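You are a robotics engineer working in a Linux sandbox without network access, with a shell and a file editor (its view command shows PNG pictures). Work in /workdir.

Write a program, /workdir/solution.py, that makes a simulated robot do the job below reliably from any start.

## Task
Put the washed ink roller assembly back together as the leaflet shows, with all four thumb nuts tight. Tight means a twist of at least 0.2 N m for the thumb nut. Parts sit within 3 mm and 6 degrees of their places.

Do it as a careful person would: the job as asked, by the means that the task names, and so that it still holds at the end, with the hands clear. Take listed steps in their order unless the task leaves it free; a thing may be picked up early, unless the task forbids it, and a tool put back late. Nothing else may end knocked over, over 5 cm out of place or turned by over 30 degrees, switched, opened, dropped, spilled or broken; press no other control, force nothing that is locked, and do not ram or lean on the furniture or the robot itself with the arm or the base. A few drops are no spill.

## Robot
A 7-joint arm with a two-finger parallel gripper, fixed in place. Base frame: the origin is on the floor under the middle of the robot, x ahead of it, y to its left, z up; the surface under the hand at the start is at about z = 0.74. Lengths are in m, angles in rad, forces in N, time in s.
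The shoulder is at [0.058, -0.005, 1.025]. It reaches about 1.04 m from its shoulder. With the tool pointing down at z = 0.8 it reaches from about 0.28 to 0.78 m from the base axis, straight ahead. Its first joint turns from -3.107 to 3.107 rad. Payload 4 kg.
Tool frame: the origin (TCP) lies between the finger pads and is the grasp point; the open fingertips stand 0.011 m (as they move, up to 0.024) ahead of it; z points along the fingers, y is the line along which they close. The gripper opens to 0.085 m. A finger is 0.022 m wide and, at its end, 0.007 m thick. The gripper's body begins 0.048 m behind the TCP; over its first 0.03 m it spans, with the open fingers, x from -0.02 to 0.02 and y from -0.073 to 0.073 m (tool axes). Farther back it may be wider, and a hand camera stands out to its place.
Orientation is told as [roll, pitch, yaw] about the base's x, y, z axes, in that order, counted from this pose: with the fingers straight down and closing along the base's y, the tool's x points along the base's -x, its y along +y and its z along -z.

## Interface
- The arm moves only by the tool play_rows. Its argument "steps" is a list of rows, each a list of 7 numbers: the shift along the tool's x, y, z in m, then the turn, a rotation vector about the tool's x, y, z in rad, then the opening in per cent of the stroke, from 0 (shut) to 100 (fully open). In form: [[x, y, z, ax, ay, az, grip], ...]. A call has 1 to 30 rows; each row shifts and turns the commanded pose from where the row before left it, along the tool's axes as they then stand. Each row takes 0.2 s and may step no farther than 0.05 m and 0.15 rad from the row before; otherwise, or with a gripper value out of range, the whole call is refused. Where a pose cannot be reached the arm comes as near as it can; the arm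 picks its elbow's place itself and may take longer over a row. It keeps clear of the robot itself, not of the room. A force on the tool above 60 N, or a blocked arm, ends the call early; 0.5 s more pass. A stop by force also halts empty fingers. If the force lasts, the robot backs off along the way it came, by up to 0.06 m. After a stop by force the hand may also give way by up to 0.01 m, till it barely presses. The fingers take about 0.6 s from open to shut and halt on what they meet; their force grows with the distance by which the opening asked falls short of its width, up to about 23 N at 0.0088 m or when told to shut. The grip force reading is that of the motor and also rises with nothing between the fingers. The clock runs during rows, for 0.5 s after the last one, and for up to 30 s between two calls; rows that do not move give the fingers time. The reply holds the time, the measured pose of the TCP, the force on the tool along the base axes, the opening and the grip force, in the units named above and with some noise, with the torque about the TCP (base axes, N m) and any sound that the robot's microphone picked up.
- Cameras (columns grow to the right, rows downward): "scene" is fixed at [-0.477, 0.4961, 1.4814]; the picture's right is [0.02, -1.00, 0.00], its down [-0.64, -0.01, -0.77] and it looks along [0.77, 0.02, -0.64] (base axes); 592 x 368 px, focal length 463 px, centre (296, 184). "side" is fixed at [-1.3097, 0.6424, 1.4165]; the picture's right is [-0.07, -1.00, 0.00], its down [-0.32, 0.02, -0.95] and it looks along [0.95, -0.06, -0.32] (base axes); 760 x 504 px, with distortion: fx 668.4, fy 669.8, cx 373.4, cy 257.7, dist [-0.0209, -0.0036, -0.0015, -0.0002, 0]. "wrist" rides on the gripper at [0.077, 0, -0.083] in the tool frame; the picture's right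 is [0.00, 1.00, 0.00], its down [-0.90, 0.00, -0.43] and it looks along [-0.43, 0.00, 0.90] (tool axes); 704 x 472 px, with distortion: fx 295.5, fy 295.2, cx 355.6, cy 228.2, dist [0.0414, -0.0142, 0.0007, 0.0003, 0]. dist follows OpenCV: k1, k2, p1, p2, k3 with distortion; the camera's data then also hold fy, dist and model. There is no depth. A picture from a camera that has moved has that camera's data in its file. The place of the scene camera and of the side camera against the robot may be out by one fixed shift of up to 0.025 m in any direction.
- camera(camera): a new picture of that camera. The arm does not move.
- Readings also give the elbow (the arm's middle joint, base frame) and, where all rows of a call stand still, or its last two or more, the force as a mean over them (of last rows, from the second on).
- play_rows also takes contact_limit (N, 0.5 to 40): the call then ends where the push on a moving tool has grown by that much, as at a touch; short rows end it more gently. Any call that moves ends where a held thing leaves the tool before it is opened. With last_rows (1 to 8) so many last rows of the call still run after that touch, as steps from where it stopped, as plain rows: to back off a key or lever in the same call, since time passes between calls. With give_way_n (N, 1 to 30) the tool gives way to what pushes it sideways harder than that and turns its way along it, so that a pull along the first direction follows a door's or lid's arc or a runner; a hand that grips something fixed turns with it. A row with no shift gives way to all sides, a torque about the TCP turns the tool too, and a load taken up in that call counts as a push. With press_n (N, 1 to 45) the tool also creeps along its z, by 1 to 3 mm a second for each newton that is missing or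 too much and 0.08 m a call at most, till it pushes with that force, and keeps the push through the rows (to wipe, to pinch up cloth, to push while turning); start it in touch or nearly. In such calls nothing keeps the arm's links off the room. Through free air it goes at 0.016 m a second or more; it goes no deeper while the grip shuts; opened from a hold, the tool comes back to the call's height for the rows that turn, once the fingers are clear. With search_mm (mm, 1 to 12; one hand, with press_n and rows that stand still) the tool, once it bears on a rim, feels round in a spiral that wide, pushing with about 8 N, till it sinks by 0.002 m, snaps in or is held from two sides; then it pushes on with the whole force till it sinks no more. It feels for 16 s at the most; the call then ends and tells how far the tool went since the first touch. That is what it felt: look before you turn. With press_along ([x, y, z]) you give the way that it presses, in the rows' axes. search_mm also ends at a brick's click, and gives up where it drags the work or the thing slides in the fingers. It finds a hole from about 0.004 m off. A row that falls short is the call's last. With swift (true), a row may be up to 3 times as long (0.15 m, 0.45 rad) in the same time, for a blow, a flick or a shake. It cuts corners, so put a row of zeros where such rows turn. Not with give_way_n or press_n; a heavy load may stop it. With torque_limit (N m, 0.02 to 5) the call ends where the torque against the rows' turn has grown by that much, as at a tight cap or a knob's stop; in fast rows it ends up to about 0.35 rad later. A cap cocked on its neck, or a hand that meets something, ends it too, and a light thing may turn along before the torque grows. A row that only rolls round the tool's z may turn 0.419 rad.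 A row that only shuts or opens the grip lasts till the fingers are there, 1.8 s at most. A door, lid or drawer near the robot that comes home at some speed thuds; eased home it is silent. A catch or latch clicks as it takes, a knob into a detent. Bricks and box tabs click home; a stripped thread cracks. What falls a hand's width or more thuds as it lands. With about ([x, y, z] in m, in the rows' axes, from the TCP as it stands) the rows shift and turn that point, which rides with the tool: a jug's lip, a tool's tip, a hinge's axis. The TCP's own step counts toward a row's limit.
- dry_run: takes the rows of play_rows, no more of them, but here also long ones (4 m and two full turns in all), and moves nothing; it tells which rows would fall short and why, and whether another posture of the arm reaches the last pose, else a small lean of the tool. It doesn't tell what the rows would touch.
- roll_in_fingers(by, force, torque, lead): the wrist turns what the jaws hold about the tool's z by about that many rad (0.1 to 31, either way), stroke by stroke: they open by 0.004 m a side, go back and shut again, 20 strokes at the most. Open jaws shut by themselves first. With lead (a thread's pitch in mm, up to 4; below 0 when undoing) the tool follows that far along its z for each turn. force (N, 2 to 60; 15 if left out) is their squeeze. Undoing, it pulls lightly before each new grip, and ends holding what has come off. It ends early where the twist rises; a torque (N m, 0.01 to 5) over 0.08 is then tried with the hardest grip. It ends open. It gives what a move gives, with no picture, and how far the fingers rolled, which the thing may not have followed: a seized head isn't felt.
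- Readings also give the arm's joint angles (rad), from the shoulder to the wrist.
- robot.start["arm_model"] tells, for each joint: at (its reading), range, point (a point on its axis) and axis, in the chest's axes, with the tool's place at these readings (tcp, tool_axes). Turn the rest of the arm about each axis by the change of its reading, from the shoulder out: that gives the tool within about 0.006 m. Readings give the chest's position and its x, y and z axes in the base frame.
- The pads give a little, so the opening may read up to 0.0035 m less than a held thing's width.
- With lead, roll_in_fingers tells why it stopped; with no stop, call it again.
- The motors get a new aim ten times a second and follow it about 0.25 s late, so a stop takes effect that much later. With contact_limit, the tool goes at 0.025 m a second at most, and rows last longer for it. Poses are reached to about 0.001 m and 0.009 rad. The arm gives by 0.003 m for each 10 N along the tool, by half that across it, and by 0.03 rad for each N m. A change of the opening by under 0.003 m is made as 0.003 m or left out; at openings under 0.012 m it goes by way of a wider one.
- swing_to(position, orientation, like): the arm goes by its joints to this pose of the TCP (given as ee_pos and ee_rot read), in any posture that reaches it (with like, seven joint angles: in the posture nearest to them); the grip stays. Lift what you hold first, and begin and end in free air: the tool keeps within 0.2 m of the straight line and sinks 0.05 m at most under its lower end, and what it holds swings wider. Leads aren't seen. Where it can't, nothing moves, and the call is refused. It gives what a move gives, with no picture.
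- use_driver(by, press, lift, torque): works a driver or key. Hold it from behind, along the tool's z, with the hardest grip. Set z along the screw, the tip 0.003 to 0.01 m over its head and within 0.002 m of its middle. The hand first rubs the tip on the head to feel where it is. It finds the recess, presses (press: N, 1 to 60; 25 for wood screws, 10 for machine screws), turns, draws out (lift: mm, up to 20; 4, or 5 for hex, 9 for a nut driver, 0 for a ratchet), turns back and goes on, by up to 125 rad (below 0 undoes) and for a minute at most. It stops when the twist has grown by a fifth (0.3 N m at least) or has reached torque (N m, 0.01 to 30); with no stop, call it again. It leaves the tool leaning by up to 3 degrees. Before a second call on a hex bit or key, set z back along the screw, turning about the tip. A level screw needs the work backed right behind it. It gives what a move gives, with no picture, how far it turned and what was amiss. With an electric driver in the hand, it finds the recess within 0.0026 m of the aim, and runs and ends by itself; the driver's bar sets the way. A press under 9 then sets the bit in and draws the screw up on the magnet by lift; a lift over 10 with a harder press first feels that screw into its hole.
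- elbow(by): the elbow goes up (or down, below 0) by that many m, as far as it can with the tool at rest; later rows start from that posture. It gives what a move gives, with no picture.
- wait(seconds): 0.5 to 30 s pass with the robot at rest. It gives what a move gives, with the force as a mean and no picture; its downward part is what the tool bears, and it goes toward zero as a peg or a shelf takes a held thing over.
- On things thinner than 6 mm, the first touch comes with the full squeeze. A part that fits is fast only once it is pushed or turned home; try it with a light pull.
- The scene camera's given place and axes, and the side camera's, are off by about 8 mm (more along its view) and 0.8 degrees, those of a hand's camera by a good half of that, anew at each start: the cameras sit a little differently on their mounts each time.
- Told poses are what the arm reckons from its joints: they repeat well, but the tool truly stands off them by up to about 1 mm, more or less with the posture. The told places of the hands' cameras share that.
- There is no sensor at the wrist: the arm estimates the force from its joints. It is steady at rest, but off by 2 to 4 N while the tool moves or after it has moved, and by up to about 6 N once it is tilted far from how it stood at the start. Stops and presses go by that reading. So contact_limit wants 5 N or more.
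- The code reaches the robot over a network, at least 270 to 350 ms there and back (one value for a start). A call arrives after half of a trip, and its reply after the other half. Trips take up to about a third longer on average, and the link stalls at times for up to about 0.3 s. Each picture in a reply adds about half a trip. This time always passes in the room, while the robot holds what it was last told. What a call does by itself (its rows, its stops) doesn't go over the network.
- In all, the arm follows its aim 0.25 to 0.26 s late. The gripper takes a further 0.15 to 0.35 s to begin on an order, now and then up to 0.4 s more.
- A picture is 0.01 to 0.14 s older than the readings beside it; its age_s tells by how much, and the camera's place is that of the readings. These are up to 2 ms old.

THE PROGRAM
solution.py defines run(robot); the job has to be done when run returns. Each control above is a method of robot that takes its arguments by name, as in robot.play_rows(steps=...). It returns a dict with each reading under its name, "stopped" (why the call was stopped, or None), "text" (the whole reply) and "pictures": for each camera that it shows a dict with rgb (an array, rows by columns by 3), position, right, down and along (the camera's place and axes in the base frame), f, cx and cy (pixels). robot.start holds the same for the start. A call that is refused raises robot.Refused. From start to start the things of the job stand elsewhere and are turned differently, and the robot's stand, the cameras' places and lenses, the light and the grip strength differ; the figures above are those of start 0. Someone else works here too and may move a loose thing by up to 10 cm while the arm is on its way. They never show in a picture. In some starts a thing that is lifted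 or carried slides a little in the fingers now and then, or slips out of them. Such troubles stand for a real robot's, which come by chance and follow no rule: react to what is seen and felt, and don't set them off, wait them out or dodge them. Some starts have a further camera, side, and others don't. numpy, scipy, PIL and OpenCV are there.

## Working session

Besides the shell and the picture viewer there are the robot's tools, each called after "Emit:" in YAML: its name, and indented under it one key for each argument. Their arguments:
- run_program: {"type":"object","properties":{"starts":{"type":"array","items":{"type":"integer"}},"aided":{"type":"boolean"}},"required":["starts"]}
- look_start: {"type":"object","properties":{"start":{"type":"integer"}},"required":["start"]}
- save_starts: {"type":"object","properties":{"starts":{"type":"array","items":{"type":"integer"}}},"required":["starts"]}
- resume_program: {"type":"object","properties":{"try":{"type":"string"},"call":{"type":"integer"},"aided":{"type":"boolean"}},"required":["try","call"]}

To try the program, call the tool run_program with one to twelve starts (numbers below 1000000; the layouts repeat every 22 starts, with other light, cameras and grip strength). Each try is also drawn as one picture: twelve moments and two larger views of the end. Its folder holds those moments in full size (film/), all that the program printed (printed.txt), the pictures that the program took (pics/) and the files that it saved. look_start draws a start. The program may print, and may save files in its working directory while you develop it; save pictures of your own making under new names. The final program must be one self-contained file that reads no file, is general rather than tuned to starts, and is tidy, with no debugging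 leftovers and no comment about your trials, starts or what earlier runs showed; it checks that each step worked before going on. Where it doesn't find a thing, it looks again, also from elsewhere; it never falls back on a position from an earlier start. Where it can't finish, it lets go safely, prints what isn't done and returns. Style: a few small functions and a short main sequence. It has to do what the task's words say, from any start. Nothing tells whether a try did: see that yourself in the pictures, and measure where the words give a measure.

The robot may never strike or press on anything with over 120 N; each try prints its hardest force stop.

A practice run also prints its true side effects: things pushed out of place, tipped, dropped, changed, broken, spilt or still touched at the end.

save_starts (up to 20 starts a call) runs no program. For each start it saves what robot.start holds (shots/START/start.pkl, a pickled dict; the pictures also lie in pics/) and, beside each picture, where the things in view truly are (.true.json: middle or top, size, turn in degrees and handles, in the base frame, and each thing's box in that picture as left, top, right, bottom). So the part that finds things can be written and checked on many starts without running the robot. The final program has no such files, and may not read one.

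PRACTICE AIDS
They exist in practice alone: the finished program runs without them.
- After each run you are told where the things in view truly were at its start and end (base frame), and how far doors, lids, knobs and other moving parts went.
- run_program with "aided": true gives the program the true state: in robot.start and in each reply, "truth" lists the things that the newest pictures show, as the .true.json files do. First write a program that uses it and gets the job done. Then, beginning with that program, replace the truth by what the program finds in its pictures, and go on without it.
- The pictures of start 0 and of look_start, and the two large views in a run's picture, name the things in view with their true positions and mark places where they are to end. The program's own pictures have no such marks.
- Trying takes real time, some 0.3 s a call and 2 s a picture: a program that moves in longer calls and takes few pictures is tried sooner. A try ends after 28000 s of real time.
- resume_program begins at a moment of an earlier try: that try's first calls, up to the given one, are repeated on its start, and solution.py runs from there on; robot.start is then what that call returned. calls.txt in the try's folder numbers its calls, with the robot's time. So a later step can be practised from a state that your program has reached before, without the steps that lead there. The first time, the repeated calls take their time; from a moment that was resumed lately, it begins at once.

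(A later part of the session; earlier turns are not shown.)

```bash
cd /workdir && cat src/c_vision.py src/d_motion.py
```

```text
# ---------------------------------------------------------------- seeing

class View:
    """A picture of the hand camera, with its pose and its edges."""

    def __init__(self, picture, mount, tool, opening):
        u, _, vt = np.linalg.svd(np.array([picture['right'], picture['down'], picture['along']]).T)
        self.told = pose(picture['position'], u @ vt)
        self.mount = mount      # shared by all views: where the camera truly sits, from its told place
        self.focal = np.array([picture['f'], picture.get('fy', picture['f'])])
        self.centre = np.array([picture['cx'], picture['cy']]) - 0.5
        self.lens = picture.get('dist', np.zeros(5))
        self.tool = tool
        self.fingers = hand_shape(round(opening / MM))
        self.image = cv2.GaussianBlur(picture['rgb'].astype(np.float32), (0, 0), 0.7)
        pixels = self.image[::6, ::6].reshape(-1, 3)
        light = pixels.sum(1)
        self.white = np.median(pixels[light >= np.percentile(light, 70)], axis=0)
        dx, dy = (cv2.Sobel(self.image, -1, i, 1 - i, scale=1 / 8) for i in (1, 0))
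        edges = np.dstack([(dx * dx).sum(2), (dy * dy).sum(2), (dx * dy).sum(2)])
        power = edges[..., 0] + edges[..., 1]
        self.grain = max(4.0, 4 * np.sqrt(np.median(power)))
        self.edges = edges / (power + self.grain ** 2)[..., None]

    @property
    def camera(self):
        return self.told @ self.mount

    def project(self, points):
        seen = apply(inv(self.camera), points)
        x, y = np.clip(seen[..., :2] / np.maximum(seen[..., 2:], 1e-3), -2, 2).T
        k1, k2, p1, p2, k3 = self.lens
        r = x * x + y * y
        gain = 1 + r * (k1 + r * (k2 + r * k3))
        bent = np.array([x * gain + 2 * p1 * x * y + p2 * (r + 2 * x * x),
                         y * gain + 2 * p2 * x * y + p1 * (r + 2 * y * y)])
        return bent.T * self.focal + self.centre

    def sees(self, points, others=()):
        """Which points lie in the picture with neither the fingers nor other things before them."""
        pixels = self.project(points)
        seen = ((pixels > 4) & (pixels < np.array(self.image.shape[1::-1]) - 5)).all(1)
        for shape, place in [(self.fingers, self.tool)] + [(t.kind.shape, t.pose) for t in others]:
            back = inv(place)
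            seen[seen] = ~shape.hides(apply(back, points[seen]), apply(back, self.camera[:3, 3]), 0.5 * MM)
        return seen


def sample(image, pixels):
    pixels = pixels.astype(np.float32)
    return cv2.remap(image, pixels[..., 0], pixels[..., 1], cv2.INTER_LINEAR)


def visible_edges(view, shape, place, others):
    """The indices of a shape's edge points that a view shows."""
    shown = np.flatnonzero(shape.shows(apply(inv(place), view.camera[:3, 3])))
    return shown[view.sees(apply(place, shape.points[shown]), others)]


def edge_pixels(view, shape, place, index):
    """Edge points in the base frame, their pixels and the edges' normals in the picture."""
    points = apply(place, shape.points[index])
    pixels = view.project(points)
    along = unit(view.project(points + 0.1 * MM * shape.tangents[index] @ place[:3, :3].T) - pixels)
    return points, pixels, along[:, ::-1] * (1, -1)


def nearest_edges(view, pixels, normals, reach):
    """For each pixel the offset of the likeliest edge along its normal, and that edge's strength."""
    steps = np.arange(-reach - 1, reach + 1.01, 0.25)
    lines = pixels[:, None] + steps[:, None] * normals[:, None]
    along = (normals[:, ::-1] * (1, -1))[:, None]
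    profile = sum(sample(view.image, lines + k * along) for k in (-1, 0, 1)) / 3
    slope, steps = np.linalg.norm(profile[:, 6:] - profile[:, :-6], axis=2) / 1.5, steps[3:-3]
    peaks = np.where((slope[:, 1:-1] >= slope[:, :-2]) & (slope[:, 1:-1] > slope[:, 2:]), slope[:, 1:-1], 0)
    best = (np.sqrt(peaks) * np.exp(-1.4 * (steps[1:-1] / reach) ** 2)).argmax(1)
    power = peaks[np.arange(len(best)), best] ** 2
    return steps[best + 1], power / (power + view.grain ** 2)


def fit(shape, place, views, slack, others=(), reaches=(5, 3, 2, 1.5), mount_slack=None):
    """Move a shape until its edges meet those of the views.

    `slack` tells how far it may shift along and turn about its own axes. With `mount_slack` the
    camera's seat on the hand is found along with it.
    """
    spread = np.r_[slack, np.zeros(6) if mount_slack is None else mount_slack] + 1e-7
    moved = np.zeros(12)
    for reach in reaches:
        rows, offsets, weights = [], [], []
        for view in views:
            index = visible_edges(view, shape, place, others)
            if len(index) < 8:
                continue
            points, pixels, normals = edge_pixels(view, shape, place, index)
            offset, strength = nearest_edges(view, pixels, normals, reach)
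            pull = np.stack([((view.project(points + 0.1 * MM * axis) - pixels) * normals).sum(1)
                             for axis in np.eye(3)], axis=1) / (0.1 * MM)
            own, lens = pull @ place[:3, :3], -pull @ view.camera[:3, :3]
            rows.append(np.c_[own, np.cross(shape.points[index], own),
                              lens, np.cross(apply(inv(view.camera), points), lens)])
            offsets.append(offset)
            weights.append(strength)
        if not rows:
            break
        rows, offsets, weights = np.vstack(rows), np.concatenate(offsets), np.concatenate(weights)
        step = np.zeros(12)
        for scale in (1.0, 0.5, 0.3, 0.3):
            weighted = rows.T * weights / (1 + ((offsets - rows @ step) / (scale * reach)) ** 2)
            step = np.linalg.solve(weighted @ rows + np.diag(spread ** -2.0), weighted @ offsets - moved / spread ** 2)
        moved += step
        place = place @ pose(step[:3], step[3:6])
        if mount_slack is not None:
            views[0].mount[:] = views[0].mount @ pose(step[6:9], step[9:])
    return place


def has_colour(name, colours):
    """Whether colours, given as shares of the table's white, are those of the named material."""
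    red, green, blue = (colours / colours.sum(1, keepdims=True)).T
    light = colours.mean(1)
    plain = (np.abs(red - blue) < 0.09) & (np.abs(green - red) < 0.04)
    test, share = {'any': (light > 0, 0), 'green': (green - red > 0.04, 0.4), 'blue': (blue - red > 0.12, 0.3),
                   'warm': (red - blue > 0.1, 0.3), 'grey': (plain & (light > 0.35), 0.55),
                   'dark': (light < 0.65, 0.55)}[name]
    return test.mean() > share


def match(kind, place, views, others=()):
    """How well a thing at this pose explains the views on each of its four sides, from 0 to 1."""
    shape, scores, sides, colours = kind.shape, [], [], []
    for view in views:
        index = visible_edges(view, shape, place, others)
        if len(index) < 8:
            continue
        _, pixels, normals = edge_pixels(view, shape, place, index)
        offset, _ = nearest_edges(view, pixels, normals, 2)
        xx, yy, xy = sample(view.edges, (pixels + offset[:, None] * normals)[None])[0].T
        nx, ny = normals.T
        scores.append(np.maximum((xx - yy) * (nx * nx - ny * ny) + 4 * xy * nx * ny, 0) * np.exp(-0.5 * offset ** 2))
        sides.append(shape.side[index])
        inner = shape.points[index] - 1.5 * MM * (shape.face_a[index] + shape.face_b[index])
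        colours.append(sample(view.image, view.project(apply(place, inner))[None])[0] / view.white + 1e-3)
    if not scores or not has_colour(kind.colour, np.vstack(colours)):
        return 0.0
    sides = np.concatenate(sides)
    means = (np.bincount(sides, np.concatenate(scores), 4) + 0.7) / (np.bincount(sides, minlength=4) + 2)
    return float(np.prod(means) ** 0.25)


def edge_map(views, grid, height, others):
    """The views' edges as they would lie on a level plane; the two layers hold the doubled angle."""
    size, cell = len(grid), grid[0, 1, 0] - grid[0, 0, 0]
    coarse = np.dstack([cv2.resize(grid, (size // 4, size // 4)), np.full((size // 4, size // 4), height)])
    total, weight = np.zeros((size, size, 2), np.float32), np.full((size, size), 0.3, np.float32)
    for view in views:
        seen = view.sees(coarse.reshape(-1, 3), others).reshape(coarse.shape[:2]).astype(np.float32)
        seen *= np.minimum(1, (0.4 / np.linalg.norm(coarse - view.camera[:3, 3], axis=2)) ** 3)
        seen, pixels = (cv2.resize(a.astype(np.float32), (size, size)) for a in (seen, view.project(coarse)))
        (uy, vy), (ux, vx) = (g.transpose(2, 0, 1) for g in np.gradient(pixels, axis=(0, 1)))
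        blur = 0.45 * cell * view.focal[0] / (view.camera[2, 3] - height + 0.03)
        xx, yy, xy = sample(cv2.GaussianBlur(view.edges, (0, 0), max(blur, 0.3)), pixels).transpose(2, 0, 1)
        a = xx * ux * ux + 2 * xy * ux * vx + yy * vx * vx
        b = xx * uy * uy + 2 * xy * uy * vy + yy * vy * vy
        c = xx * ux * uy + xy * (ux * vy + uy * vx) + yy * vx * vy
        total += np.dstack([a - b, 2 * c]) * (seen * (xx + yy) / (a + b + 1e-9))[..., None]
        weight += seen
    return total / weight[..., None]


def sweep(kind, lie, views, middle, half, others, count):
    """The likeliest poses of a thing that rests in a given way within a square on the table."""
    cell, shape = kind.cell * MM, kind.shape
    ticks = (np.arange(4 * int((half + shape.size) / cell / 2)) * cell) - half - shape.size
    grid = np.dstack(np.meshgrid(middle[0] + ticks, middle[1] + ticks))
    maps = [edge_map(views, grid, middle[2] + z * MM, others) for z in kind.levels]
    shown = shape.shows(apply(inv(lie), np.array([0.02, 0.03, 5.0])))
    points, tangents = apply(lie, shape.points[shown]), shape.tangents[shown] @ lie[:3, :3].T
    gaps = np.abs(points[:, 2:] - np.array(kind.levels) * MM)
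    used = (gaps.min(1) < 6 * MM) & (np.abs(tangents[:, 2]) < 0.9)
    spots, level = (points[used, 0] + 1j * points[used, 1]) / cell, gaps.argmin(1)[used]
    slants = -unit(tangents[used, :2]) @ (1, 1j) * (unit(tangents[used, :2]) @ (1, 1j))
    rim = int(np.abs(spots).max()) + 2
    inner = len(ticks) - 2 * rim
    best, best_yaw = np.zeros((inner, inner), np.float32), np.zeros((inner, inner), np.float32)
    facing = np.arctan2(middle[1], middle[0])
    for yaw in facing + np.arange(-0.5, 0.5, 0.5 / rim) * np.pi if kind is not NUT else [0]:
        score = np.zeros_like(best)
        for spot, slant, k in zip(spots * np.exp(1j * yaw), slants * np.exp(2j * yaw), level):
            x, y = rim + round(spot.real), rim + round(spot.imag)
            part = maps[k][y:y + inner, x:x + inner]
            score += part[..., 0] * np.float32(slant.real) + part[..., 1] * np.float32(slant.imag)
        best_yaw[score > best] = yaw
        best = np.maximum(best, score)
    peaks = np.argwhere((best == cv2.dilate(best, np.ones((9, 9)))) & (best > 0.3 * best.max()))
    peaks = sorted(map(tuple, peaks), key=lambda p: -best[p])[:count]
    return [pose((*grid[y + rim, x + rim], middle[2]), (0, 0, best_yaw[y, x])) @ lie for y, x in peaks]


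# ---------------------------------------------------------------- moving

def polar(tool):
    """A tool pose as radius, azimuth, height, two parts of its lean, and the wrist's roll."""
    x, y, _ = tool[:3, 3] - SHOULDER
    azimuth = np.arctan2(y, x)
    turn = spin(2, -azimuth)[:3, :3] @ tool[:3, :3] @ FINGERS_DOWN
    lean = unit(np.cross(UP, turn[:, 2])) * angle_between(UP, turn[:, 2])
    level = pose(turn=-lean)[:3, :3] @ turn
    return np.array([np.hypot(x, y), azimuth, tool[2, 3], *lean[:2], np.arctan2(-level[1, 0], -level[0, 0])])


def from_polar(radius, azimuth, height, lean_x, lean_y, roll):
    return (pose(SHOULDER * (1, 1, 0), (0, 0, azimuth)) @ pose((radius, 0, height), (lean_x, lean_y, 0))
            @ spin(2, roll - np.pi) @ pose(turn=FINGERS_DOWN))


def lean_of(tool):
    return angle_between(tool[:3, 2], -UP)


def wrist_of(tool):
    return tool[:3, 3] - WRIST_TO_TCP * tool[:3, 2] - SHOULDER


def reachable(tool):
    """Whether the arm reaches a pose with its elbow up and its wrist joints off their stops."""
    wrist = wrist_of(tool)
    span, radius = np.linalg.norm(wrist), np.hypot(*wrist[:2])
    if span > LONGEST_REACH or radius < 0.24:
        return False
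    slope = np.arctan2(wrist[2], radius) - np.arccos((FOREARM ** 2 + span ** 2 - UPPER_ARM ** 2) / (2 * FOREARM * span))
    forearm = np.r_[unit(wrist[:2]) * np.cos(slope), np.sin(slope)]
    return 0.3 < angle_between(forearm, tool[:3, 2]) < 2.0 and abs(polar(tool)[5]) < 2.75 - lean_of(tool)


def gap(shape, place, things):
    """The least distance from a shape to any of the things, up to 3 cm."""
    points, least = apply(place, shape.points), 0.03
    for thing in things:
        bulk = thing.kind.bulk
        near = points[np.linalg.norm(points - thing.pose[:3, 3], axis=1) < bulk.size + 0.03]
        if len(near):
            least = min(least, bulk.distance(apply(inv(thing.pose), near)).min(),
                        shape.distance(apply(inv(place) @ thing.pose, bulk.points)).min())
    return least


def line(start, goal, step):
    """Poses on the straight way to a goal, at most a step apart."""
    shift, turn = goal[:3, 3] - start[:3, 3], rotvec(inv(start) @ goal)
    count = int(max(np.linalg.norm(shift) / step, np.linalg.norm(turn) / 0.1)) + 1
    return [pose(shift * share) @ start @ pose(turn=turn * share) for share in np.arange(1, count + 1) / count]


def arc(start, goal):
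    """Poses on the way round the shoulder between two polar poses, drawn in where it is too far."""
    change = goal - start
    length = np.linalg.norm(change[:3] * (1, max(start[0], goal[0]), 1))
    turn = np.linalg.norm(change[3:5]) + abs(change[1] + change[5]) + 0.3 * abs(change[1])
    count = int(max(length / 0.035, turn / 0.125)) + 1
    poses = []
    for share in np.arange(1, count + 1) / count:
        point = start + change * share
        while np.linalg.norm(wrist_of(from_polar(*point))) > LONGEST_REACH + 3 * MM:
            point[0] -= 2 * MM
        poses.append(from_polar(*point))
    return poses


def routes(start, goal):
    """Ways between two polar poses as lists of poses, the lowest and most direct first."""
    yield arc(start, goal)
    for height, radius in product(np.arange(0.85, 1.1, 0.03), (1.0, 0.58, 0.45)):
        ends = [np.r_[end[:2], max(end[2], height), end[3:]] for end in (start, goal)]
        inner = [np.r_[min(end[0], radius), end[1:]] for end in ends]
        corners = [start, ends[0], *inner, ends[1], goal]
        legs = [arc(a, b) for a, b in zip(corners, corners[1:]) if not np.allclose(a, b)]
        yield [tool for leg in legs for tool in leg + leg[-1:]][:-1]


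class Arm:
    """The robot's calls, with poses given in the base frame."""

    def __init__(self, robot):
        self.robot, self.reading, self.grip = robot, robot.start, 100.0

    @property
    def tool(self):
        turn = Rotation.from_euler('xyz', self.reading['ee_rot']).as_matrix()
        return pose(self.reading['ee_pos'], turn @ FINGERS_DOWN)

    @property
    def opening(self):
        return self.reading['opening']

    @property
    def stance(self):
        """The tool's polar pose, with the roll counted as the last joint counts it."""
        stance = polar(self.tool)
        stance[5] += 2 * np.pi * round((self.reading['joint angles'][6] - stance[5]) / (2 * np.pi))
        return stance

    def call(self, name, **arguments):
        """Make a call that moves, and tell why it stopped if it did."""
        try:
            self.reading = getattr(self.robot, name)(**arguments)
        except self.robot.Refused as refusal:
            raise Trouble(f'{name} was refused: {refusal}') from None
        return self.reading['stopped']

    def play(self, poses, **options):
        """Go through the poses, and tell why the arm stopped short if it did."""
        steps = [inv(a) @ b for a, b in zip([self.tool] + poses, poses)]
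        rows = [[*map(float, step[:3, 3]), *map(float, rotvec(step)), self.grip] for step in steps]
        for first in range(0, len(rows), 30):
            stopped = self.call('play_rows', steps=rows[first:first + 30], **options)
            if stopped:
                return stopped
        return None

    def feel(self, *goals, gentle=8 * MM):
        """Go by straight ways until something is touched, slowly at the end; tell how far it fell short."""
        last = ([self.tool] + list(goals))[-2]
        slow = pose(unit(last[:3, 3] - goals[-1][:3, 3]) * min(gentle, apart(last, goals[-1]))) @ goals[-1]
        corners = [self.tool, *goals[:-1], slow]
        poses = [tool for a, b in zip(corners, corners[1:]) for tool in line(a, b, 0.03)]
        self.play(poses + line(slow, goals[-1], 2 * MM), contact_limit=7)
        return apart(self.tool, goals[-1])

    def jaws(self, opening):
        self.grip = float(np.clip(opening / 0.085 * 100, 0, 100))
        self.play([self.tool])

    def straighten(self):
        """Take up the posture with the elbow up and the wrist's roll near its middle."""
        azimuth = self.stance[1]
        tool = from_polar(0.45, azimuth, 1.1, 0, 0, 1.57)
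        angles = Rotation.from_matrix(tool[:3, :3] @ FINGERS_DOWN).as_euler('xyz')
        self.call('swing_to', position=tool[:3, 3].tolist(), orientation=angles.tolist(),
                  like=[float(azimuth), 0.3, 0, 1.4, 0, 1.4, 1.57])
```

```bash
cd /workdir && cat src/e_bench.py src/f_plan.py src/g_job.py
```

```text
# ---------------------------------------------------------------- knowing where things are

SURE = 0.4                  # a match that counts as found
ON_TABLE = np.array([3 * MM, 3 * MM, 3 * MM, 0.1, 0.1, 0.1])


class Bench:
    """What is known of the things on the table, and the looks and moves that go by it."""

    def __init__(self, robot):
        self.arm = Arm(robot)
        self.things = []
        self.level = TABLE_Z
        self.mount = np.eye(4)
        self.held, self.hold = None, None       # the thing in the fingers, and its pose in the tool frame
        self.lost = None                        # a thing that has just gone from its place
        self.table = None                       # the sides of the part of the table that is known
        scene = robot.start['pictures']['scene']
        along = np.array(scene['along'])
        spot = scene['position'] + along * (TABLE_Z - scene['position'][2]) / along[2] - SHOULDER
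        self.azimuth = np.arctan2(spot[1], spot[0])     # where the scene camera looks

    @property
    def frame(self):
        return next(thing for thing in self.things if thing.kind is FRAME)

    def loose(self, kind):
        return [thing for thing in self.things if thing.kind is kind and thing.seat is None]

    def besides(self, *left_out):
        return [thing for thing in self.things if thing not in left_out]

    def room(self, tool, opening, *left_out, hold=None):
        """The least distance from the hand, and from what it holds, to the things and the table."""
        things, hand = self.besides(self.held, *left_out), hand_shape(round(opening / MM), True)
        least = min(gap(hand, tool, things), apply(tool, hand.points)[:, 2].min() - self.level + 4 * MM)
        return least if hold is None else min(least, gap(self.held.kind.bulk, tool @ hold, things))

    def move(self, goal):
        """Take the tool to a pose on a way that is clear of everything."""
        arm = self.arm
        opening = max(arm.opening, arm.grip * 0.85 * MM)
        margin = min(0.012, 0.7 * min(self.room(tool, opening, hold=self.hold) for tool in (arm.tool, goal)) - 0.5 * MM)
        for poses in routes(arm.stance, polar(goal)):
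            if all(self.room(tool, opening, hold=self.hold) > margin for tool in poses):
                stopped = arm.play(poses)
                self.check_hold(stopped)
                if apart(arm.tool, goal) > 0.015:
                    raise Trouble(f'the arm stopped on its way: {stopped}')
                return
        raise Trouble('no clear way for the hand')

    def check_hold(self, stopped=None):
        """Keep the held thing's pose up to date, and notice when it has left the fingers."""
        if self.held is None:
            return
        self.held.pose = self.arm.tool @ self.hold
        width = np.ptp(apply(self.hold, self.held.kind.bulk.points)[:, 1])
        if self.arm.opening < width - 5 * MM or 'left the' in (stopped or ''):
            lost, self.held, self.hold = self.held, None, None
            self.lose(lost, 'slipped out of the fingers')

    def view(self):
        picture = self.arm.robot.camera(camera='wrist')['pictures']['wrist']
        return View(picture, self.mount, self.arm.tool, self.arm.opening)

    def look_at(self, point, distance, rolls):
        """Views of a point with the wrist rolled each of these ways, as far as there is room."""
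        azimuth = np.arctan2(point[1], point[0] - SHOULDER[0])
        for roll in rolls:
            tools = (from_polar(0, azimuth, 0, 0, -lean * DEG, roll) for lean in (0, 10, 20, 30, 40))
            tools = (pose(point - apply(tool, CAMERA_PLACE + distance * CAMERA_AXIS)) @ tool for tool in tools)
            tool = next((tool for tool in tools if reachable(tool) and self.room(tool, 0.085) > 0.02), None)
            if tool is not None:
                self.move(tool)
                yield self.view()

    def refit(self, kind, place, views, others, reaches=(4, 3, 2, 1.5)):
        """The best pose near this one for a thing that stays at rest on what it lies on, and its match."""
        upright = np.abs(place[2, :3]) > 0.7
        place = fit(kind.shape, place, views, ON_TABLE * np.r_[~upright, upright], others, reaches)
        return match(kind, place, views, others), place

    def find(self, kind, views, middle, half):
        """Search a square of the table for the things of a kind that are missing."""
        missing = kind.count - sum(thing.kind is kind for thing in self.things)
        if missing <= 0:
            return
        guesses = sweep(kind, kind.lies[0], views, np.r_[middle[:2], self.level], half, self.things, missing + 10)
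        reaches = (10, 6, 4, 3, 2) if kind.cell > 3 else (3, 2, 1.5)
        found = [self.refit(kind, guess, views, self.things, reaches) for guess in guesses]
        for score, place in sorted(found, key=lambda pair: -pair[0]):
            clear = gap(kind.bulk, place, [t for t in self.things if t.kind is not RACK]) > -3 * MM
            if missing and score > SURE and clear:
                self.things.append(Thing(kind, place))
                missing -= 1

    def place_frame(self, place):
        self.frame.pose = place
        for thing in self.things:
            if thing.seat is not None:
                thing.pose = place @ thing.seat

    def see(self, thing, view):
        """Measure a thing anew where it is thought to lie."""
        score, place = self.refit(thing.kind, thing.pose, [view], self.besides(thing), (6, 4, 3, 2, 1.5))
        if score < SURE:
            self.lose(thing, 'is not where it was')
        if thing.kind is FRAME:
            self.place_frame(place)
        thing.pose = place

    def see_held(self, view):
        """Measure how the held thing sits in the fingers; it may have slid and turned between the pads."""
        kind, tool, others = self.held.kind, self.arm.tool, self.besides(self.held)
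        across = np.abs(self.hold[1, :3]) > 0.7
        slack = np.r_[~across * 3 * MM, across * 0.1]
        found = []
        for x, z, turn in product((0, -4 * MM, 4 * MM), (0, -4 * MM, 4 * MM, 8 * MM), (0, -0.15, 0.15)):
            guess = tool @ pose((x, 0, z), (0, turn, 0)) @ self.hold
            place = fit(kind.shape, guess, [view], slack, (), (8, 5, 3, 2))
            found.append((match(kind, place, [view]), place))
        score, place = max(found, key=lambda pair: pair[0])
        if score > SURE:
            self.held.pose, self.hold = place, inv(tool) @ place

    def lose(self, thing, how):
        self.things.remove(thing)
        self.lost = thing
        raise Trouble(f'the {thing.kind.name} {how}')

    def scan(self, radius=0.56, roll=1.57):
        """Views along an arc over the table."""
        views = []
        self.arm.grip = 100.0
        for offset in (-52, -32, -12, 8, 28, 48)[::1 if self.arm.stance[1] < self.azimuth else -1]:
            self.move(from_polar(radius, self.azimuth + offset * DEG, 1.04, 0, 0, roll))
            views.append(self.view())
        return views

    def middle(self):
        return from_polar(0.56, self.azimuth, self.level, 0, 0, 0)[:3, 3]

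    def calibrate(self, views, height_slack):
        """Find how the camera sits on the hand from views of the frame."""
        slack = [5 * MM, 5 * MM, height_slack, 0, 0, 0.05]
        self.frame.pose = fit(FRAME.shape, self.frame.pose, views, slack, self.besides(self.frame),
                              (12, 8, 5, 3, 2, 1.5), mount_slack=[4 * MM] * 3 + [0.012] * 3)

    def touch_plate(self):
        """Measure the table's height by touching the frame's plate."""
        tip = tip_ahead(0.02) + PLATE_TOP * MM
        tools = [from_polar(*polar(self.frame.pose)[:2], self.level + tip, 0, 0, roll) for roll in (1.6, 0.8, 0, -0.8)]
        tool = max(tools, key=lambda tool: round(self.room(raised(tool, 0.02), 0.02), 2))
        self.arm.grip = 0.02 / 0.085 * 100
        self.move(raised(tool, 0.04))
        if self.arm.feel(raised(tool, -0.012), gentle=0.02) < 2 * MM:
            raise Trouble('the frame could not be felt')
        self.level = self.frame.pose[2, 3] = self.arm.tool[2, 3] - tip
        self.arm.play(line(self.arm.tool, raised(tool, 0.04), 0.02))
        self.arm.grip = 100.0


def survey(bench):
    """Find all the things, the table's height and how the camera sits."""
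    bench.arm.straighten()
    views = bench.scan()
    bench.things = [Thing(FRAME, sweep(FRAME, pose(), views, bench.middle(), 0.35, [], 1)[0])]
    bench.calibrate(views, 0)
    if match(FRAME, bench.frame.pose, views) < SURE:
        raise Trouble('the frame was not found')
    bench.find(LEAFLET, views, bench.frame.pose[:3, 3], 0.3)
    bench.touch_plate()
    bench.things = [bench.frame] + bench.loose(LEAFLET)
    for view in bench.look_at(bench.frame.pose[:3, 3] + 0.03 * UP, 0.27, (2.3, 1.2, 0, -1.2, -2.3)):
        views.append(view)
        bench.calibrate(views, 0)
    bench.things = [bench.frame]
    for kind in KINDS:
        bench.find(kind, views, bench.middle(), 0.6)
    corners = np.vstack([apply(thing.pose, thing.kind.shape.points)[:, :2] for thing in bench.things])
    bench.table = ConvexHull(corners).equations


def look_for(bench, kind):
    """Look for a thing that has gone from its place, and if none of the kind is at hand, look everywhere."""
    if bench.lost is not None:
        lost, bench.lost, bench.arm.grip = bench.lost, None, 100.0
        spot = np.r_[lost.pose[:2, 3], bench.level]
        bench.find(lost.kind, list(bench.look_at(spot, 0.3, (1.5, -1.5))), spot, 0.2)
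    for radius, roll in ((0.62, -1.57), (0.5, 0.0)):
        if not bench.loose(kind):
            bench.find(kind, bench.scan(radius, roll), bench.middle(), 0.6)
    if not bench.loose(kind):
        raise Trouble(f'no {kind.name} was found')


# ---------------------------------------------------------------- choosing grips and places

HOVER = 0.065               # how far the hand stands back to look at a thing
PLAY = 0.010                # how much wider than a thing the fingers open
PAD = 0.011                 # half a finger's width


def backed(tool, distance):
    return tool @ pose((0, 0, -distance))


def width_of(kind, hold):
    return np.ptp(apply(hold, kind.bulk.points)[:, 1])


def twins(kind):
    """Turns, other than end for end, that leave a thing as it was."""
    if kind is NUT:
        return [spin(2, angle * DEG) for angle in range(0, 180, 30)]
    return [spin(0, angle * DEG) for angle in ((0, -12, 12, -24, 24) if kind in (RUBBER, COPPER) else (0,))]


def holds(thing):
    """Ways to hold a thing that is taken from where it lies, as its pose in the tool frame."""
    points = apply(thing.pose, thing.kind.bulk.points)
    middle = apply(thing.pose, (thing.kind.bulk.points.min(0) + thing.kind.bulk.points.max(0)) / 2)
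    lowest = max(points[:, 2].max() - thing.kind.depth * MM, points[:, 2].min() + 2 * MM)
    axes = [axis for axis in thing.pose[:3, :3].T if abs(axis[2]) < 0.3 and np.ptp(points @ axis) < 0.07]
    for axis, side, pitch in product(axes[-1:] if thing.kind is NUT else axes, SIDES, PITCHES):
        ahead = unit(np.cross(axis * side, -UP))
        turn = pose(turn=np.c_[ahead, axis * side, np.cross(ahead, axis * side)]) @ spin(1, pitch * DEG)
        edge = -PAD if pitch > 0 else PAD
        corner = np.r_[middle[:2], lowest] + ahead * edge * max(0, 1 - abs(pitch) / 45)
        yield inv(pose(corner) @ turn @ pose((-edge, 0, -tip_ahead(np.ptp(points @ axis))))) @ thing.pose


PITCHES = (0, -10, 10, -20, 20, -32, 32, -45, 45, -56, 56)


class Grip(NamedTuple):
    tool: np.ndarray
    hold: np.ndarray
    opening: float


def grips(bench, thing):
    """The grips that can take a thing: the upright and roomy ones first, then those that turn it a little."""
    kind, options, tight = thing.kind, [], []
    for hold, twin, skew in product(holds(thing), twins(kind), (0,) if len(twins(kind)) > 1 else (0, -0.25, 0.25)):
        place = pose(thing.pose[:3, 3], spin(2, skew)[:3, :3] @ thing.pose[:3, :3]) @ twin
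        grip = Grip(place @ inv(hold), hold, width_of(kind, hold) + PLAY + 0.026 * abs(skew))
        options.append((lean_of(grip.tool) + 2 * abs(skew) + 0.01 * abs(polar(grip.tool)[5]), skew, grip))
    for _, skew, grip in sorted(options, key=lambda option: option[0]):
        if not all(map(reachable, (grip.tool, backed(grip.tool, HOVER), raised(grip.tool, 0.03)))):
            continue
        if skew and gap(kind.bulk, grip.tool @ grip.hold, bench.besides(thing)) < 2 * MM:
            continue
        room = min(bench.room(backed(grip.tool, back), grip.opening, thing) for back in (0, 0.02, 0.04, HOVER))
        if room > 5 * MM:
            yield grip
        elif room > 1.5 * MM:
            tight.append((room, grip))
    yield from (grip for _, grip in sorted(tight, key=lambda option: -option[0]))


def seating(bench, thing, seat, hold):
    """The thing's pose in the frame at which it is best let go from this hold, or None."""
    kind, found = thing.kind, []
    if abs(hold[1, kind.across]) < 0.9 or angle_between(hold[:3, 2], -UP) > kind.pitch * DEG:
        return None
    for end, twin in product((0, np.pi), twins(kind)):
        for height in np.arange(kind.drop + 1) * MM:
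            place = raised(seat, height) @ spin(2, end) @ twin
            tool = bench.frame.pose @ place @ inv(hold)
            if not (reachable(tool) and reachable(raised(tool, kind.entry * MM + ABOVE - height))):
                break
            if bench.room(tool, width_of(kind, hold) + PLAY, thing) > MM:
                found.append((lean_of(tool) + 20 * height + 0.01 * abs(polar(tool)[5]), place))
                break
    return min(found, key=lambda entry: entry[0])[1] if found else None


ABOVE = 0.015               # how far over its entry a thing is held while it is measured


def free_places(bench, thing, hold, keep_free=()):
    """Poses in which the thing can be set down upright within easy reach, the best first."""
    kind, others = thing.kind, bench.besides(thing) + list(keep_free)
    spots = [from_polar(radius, bench.azimuth + offset * DEG, bench.level, 0, 0, 0)[:3, 3]
             for radius, offset in product(np.arange(0.42, 0.69, 0.03), range(-66, 54, 3))]
    reach = np.linalg.norm(kind.bulk.points[:, :2], axis=1).max()
    spots = np.array([spot for spot in spots if (bench.table @ np.r_[spot[:2], 1]).max() < 0.01 - 0.7 * reach])
    free = np.min([other.kind.bulk.distance(apply(inv(other.pose), spots + 5 * MM * UP)) for other in others], axis=0)
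    merit = np.minimum(free - reach, 0.05) - 0.03 * np.linalg.norm(spots - thing.pose[:3, 3], axis=1)
    for spot in spots[np.argsort(-merit)[:12]]:
        places = [pose(spot, (0, 0, yaw * DEG)) @ rest_of(kind) for yaw in range(0, 360, 30)]
        for place in sorted(places, key=lambda place: abs(polar(place @ inv(hold))[5])):
            tool = place @ inv(hold)
            if (reachable(tool) and reachable(backed(tool, HOVER)) and gap(kind.bulk, place, others) > 0.012
                    and bench.room(tool, width_of(kind, hold) + PLAY, thing) > 3 * MM):
                yield place


def rest_of(kind):
    return raised(pose(), -kind.bulk.points[:, 2].min())


def studs_beyond_reach(place):
    """By how much the farthest stud of a frame at this pose is too far for an upright hand."""
    over = [place @ seat_at(WALL_X * i, STUD_Y * j, STUD_TOP + 45) @ pose(turn=FINGERS_DOWN) for i, j in CORNERS]
    return max(np.linalg.norm(wrist_of(tool)) for tool in over) - LONGEST_REACH


def nearer_frame(bench, first):
    """A pose for the frame, close to its first one, from which all its studs are within easy reach."""
    fixed = bench.loose(LEAFLET) + bench.loose(RACK)
    found = []
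    for shift, heading, turn in product(np.arange(0, 44, 6) * MM, range(0, 360, 15), range(-20, 21, 4)):
        place = pose(shift * np.array([np.cos(heading * DEG), np.sin(heading * DEG), 0])) @ first @ spin(2, turn * DEG)
        found.append((20 * max(studs_beyond_reach(place) + 6 * MM, 0) + shift + 0.06 * abs(turn * DEG), place))
    for _, place in sorted(found, key=lambda entry: entry[0]):
        if all(gap(FRAME.bulk, step, fixed) > 4 * MM for step in line(bench.frame.pose, place, 0.01)):
            return place
    raise Trouble('there is no room to draw the frame nearer')


# ---------------------------------------------------------------- the job

def pick(bench, thing, grip):
    """Look at a thing from close by, grip it and lift it."""
    arm, width, before = bench.arm, width_of(thing.kind, grip.hold), thing.pose
    arm.grip = grip.opening / 0.085 * 100
    bench.move(backed(grip.tool, HOVER))
    bench.see(thing, bench.view())
    if apart(before, thing.pose) > 5 * MM:
        raise Trouble(f'the {thing.kind.name} has moved')
    tool = thing.pose @ inv(before) @ grip.tool
    if arm.feel(backed(tool, HOVER - 0.015), tool) < 2 * MM:
        arm.jaws(0)
        if abs(arm.opening - width + MM) < 3.5 * MM:
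            bench.held, bench.hold = thing, grip.hold.copy()
            bench.hold[[0, 2], 3] = (inv(arm.tool) @ thing.pose)[[0, 2], 3]
            bench.check_hold(arm.play(line(arm.tool, raised(arm.tool, 0.03), 0.01)))
            return
        arm.jaws(grip.opening)
    arm.play(line(arm.tool, backed(tool, HOVER), 0.02))
    bench.lose(thing, 'could not be gripped')


def let_go(bench, away):
    """Open the fingers and take them out along a way given in the base frame."""
    arm = bench.arm
    arm.jaws(width_of(bench.held.kind, bench.hold) + PLAY)
    bench.held = bench.hold = None
    start = arm.tool
    arm.play(line(start, pose(away) @ start, 0.015))


def set_down(bench, keep_free=()):
    """Stand the held thing on a free spot of the table."""
    arm, thing = bench.arm, bench.held
    place = next(free_places(bench, thing, bench.hold, keep_free), None)
    if place is None:
        raise Trouble(f'there is no free place for the {thing.kind.name}')
    bench.move(raised(place, 0.03) @ inv(bench.hold))
    bench.see_held(bench.view())
    tool = place @ inv(bench.hold)
    arm.feel(raised(tool, 0.015), raised(tool, -MM))
    bench.check_hold()
    let_go(bench, -HOVER * tool[:3, 2])
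    thing.pose = place
    bench.see(thing, bench.view())


def fetch(bench, things, keep_free=()):
    """Move one of these things to a place where it is easy to take."""
    for thing in things:
        for grip in grips(bench, thing):
            if next(free_places(bench, thing, grip.hold, keep_free), None) is not None:
                pick(bench, thing, grip)
                return set_down(bench, keep_free)
    raise Trouble(f'no {things[0].kind.name} can be reached')


def take(bench, kind, seat):
    """Get a thing of this kind into the fingers, held so that it can go into the seat."""
    for _ in range(3):
        look_for(bench, kind)
        things = sorted(bench.loose(kind), key=lambda thing: apart(thing.pose, bench.frame.pose))
        for thing in things:
            for grip in grips(bench, thing):
                if seating(bench, thing, seat, grip.hold) is not None:
                    return pick(bench, thing, grip)
        fetch(bench, things)
    raise Trouble(f'no {kind.name} can be held as its seat needs')


def insert(bench, seat):
    """Carry the held thing over its seat, measure it and the frame, and feel it home."""
    arm, thing, kind = bench.arm, bench.held, bench.held.kind
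    entry = raised(seat, kind.entry * MM)
    for looked in (False, True):
        place = seating(bench, thing, seat, bench.hold)
        if place is None:
            set_down(bench)
            raise Trouble(f'the {kind.name} had to be taken anew')
        tool = bench.frame.pose @ place @ inv(bench.hold)
        depth = entry[2, 3] - place[2, 3]
        if not looked or apart(arm.tool, raised(tool, depth + ABOVE)) > 0.015:
            bench.move(raised(tool, depth + ABOVE))
        if not looked:
            view = bench.view()
            bench.see_held(view)
            bench.see(bench.frame, view)
    short = arm.feel(raised(tool, depth + 6 * MM), tool, gentle=depth + 3 * MM)
    bench.check_hold(arm.reading['stopped'])
    if short > 2 * MM:
        down = (-UP @ arm.tool[:3, :3]).tolist()
        bench.check_hold(arm.play([arm.tool] * 3, press_n=10, search_mm=3, press_along=down))
    if arm.tool[2, 3] - tool[2, 3] > 2.5 * MM:
        bench.check_hold(arm.play(line(arm.tool, raised(tool, depth + ABOVE), 0.01)))
        raise Trouble(f'the {kind.name} did not go in')
    thing.seat = pose(seat[:3, 3], place[:3, :3])
    let_go(bench, (0, 0, 0) if kind is NUT else 0.05 * UP)
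    bench.place_frame(bench.frame.pose)
    return thing


def tighten(bench, nut):
    """Run a nut down its stud until it takes the torque."""
    arm = bench.arm
    over = raised(nut.pose, 4 * MM + tip_ahead(0.026))
    arm.play(line(arm.tool, from_polar(*polar(over)[:3], 0, 0, arm.stance[5]), 0.01))
    for _ in range(6):
        stopped = arm.call('roll_in_fingers', by=31, force=15, torque=TORQUE, lead=1.0)
        if stopped:
            break
    arm.grip = (0.026 + PLAY) / 0.085 * 100
    arm.play(line(arm.tool, raised(arm.tool, 0.04), 0.015))
    if 'torque asked' not in (stopped or ''):
        raise Trouble(f'the nut did not come tight: {stopped}')
    nut.seat = raised(nut.seat, -NUT_TRAVEL * MM)
    bench.place_frame(bench.frame.pose)


TORQUE = 0.35


def check(bench, thing):
    """Make sure by a picture that a thing sits in its seat."""
    view = bench.view()
    bench.see(bench.frame, view)


def fit_part(bench, kind, seat):
    for _ in range(6):
        try:
            if bench.held is None:
                take(bench, kind, seat)
            thing = insert(bench, seat)
            if kind is NUT:
                tighten(bench, thing)
            return check(bench, thing)
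        except Trouble as trouble:
            print(f'{trouble}; trying again')
    raise Trouble(f'the {kind.name} could not be fitted')


def draw_frame_near(bench):
    """Slide the frame a little, gripped across its long ribs, if its far studs are out of reach."""
    arm, first = bench.arm, bench.frame.pose
    for _ in range(3):
        if studs_beyond_reach(bench.frame.pose) < 0:
            return
        goal = nearer_frame(bench, first)
        way = [Thing(FRAME, place) for place in line(bench.frame.pose, goal, 0.015)]
        for thing in bench.things:
            if thing.kind.depth and gap(thing.kind.bulk, thing.pose, way) < 4 * MM:
                fetch(bench, [thing], way)
        grips = [seat_at(0, 0, PLATE_TOP + 1 + tip_ahead(RIB_SPAN) / MM, end) @ pose(turn=FINGERS_DOWN) for end in (0, np.pi)]
        grip = min(grips, key=lambda grip: abs(polar(bench.frame.pose @ grip)[5]))
        arm.grip = (RIB_SPAN + PLAY) / 0.085 * 100
        bench.move(raised(bench.frame.pose @ grip, HOVER))
        bench.see(bench.frame, bench.view())
        arm.feel(raised(bench.frame.pose @ grip, 0.04), bench.frame.pose @ grip)
        arm.jaws(0)
        arm.play(line(arm.tool, goal @ grip, 3 * MM))
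        arm.jaws(RIB_SPAN + PLAY)
        bench.place_frame(goal)
        arm.play(line(arm.tool, raised(arm.tool, HOVER), 0.02))
        bench.see(bench.frame, bench.view())


RIB_SPAN = 0.0666


def leave(bench):
    if bench.held is not None:
        set_down(bench)
    bench.move(from_polar(0.45, bench.arm.stance[1], 1.05, 0, 0, 1.57))


def run(robot):
    bench, steps = Bench(robot), list(STEPS)
    try:
        survey(bench)
        draw_frame_near(bench)
        while steps:
            fit_part(bench, *steps[0])
            steps.pop(0)
    except Trouble as trouble:
        print(f'Stopped, as {trouble}. Not fitted: {", ".join(kind.name for kind, _ in steps)}.')
    leave(bench)
```

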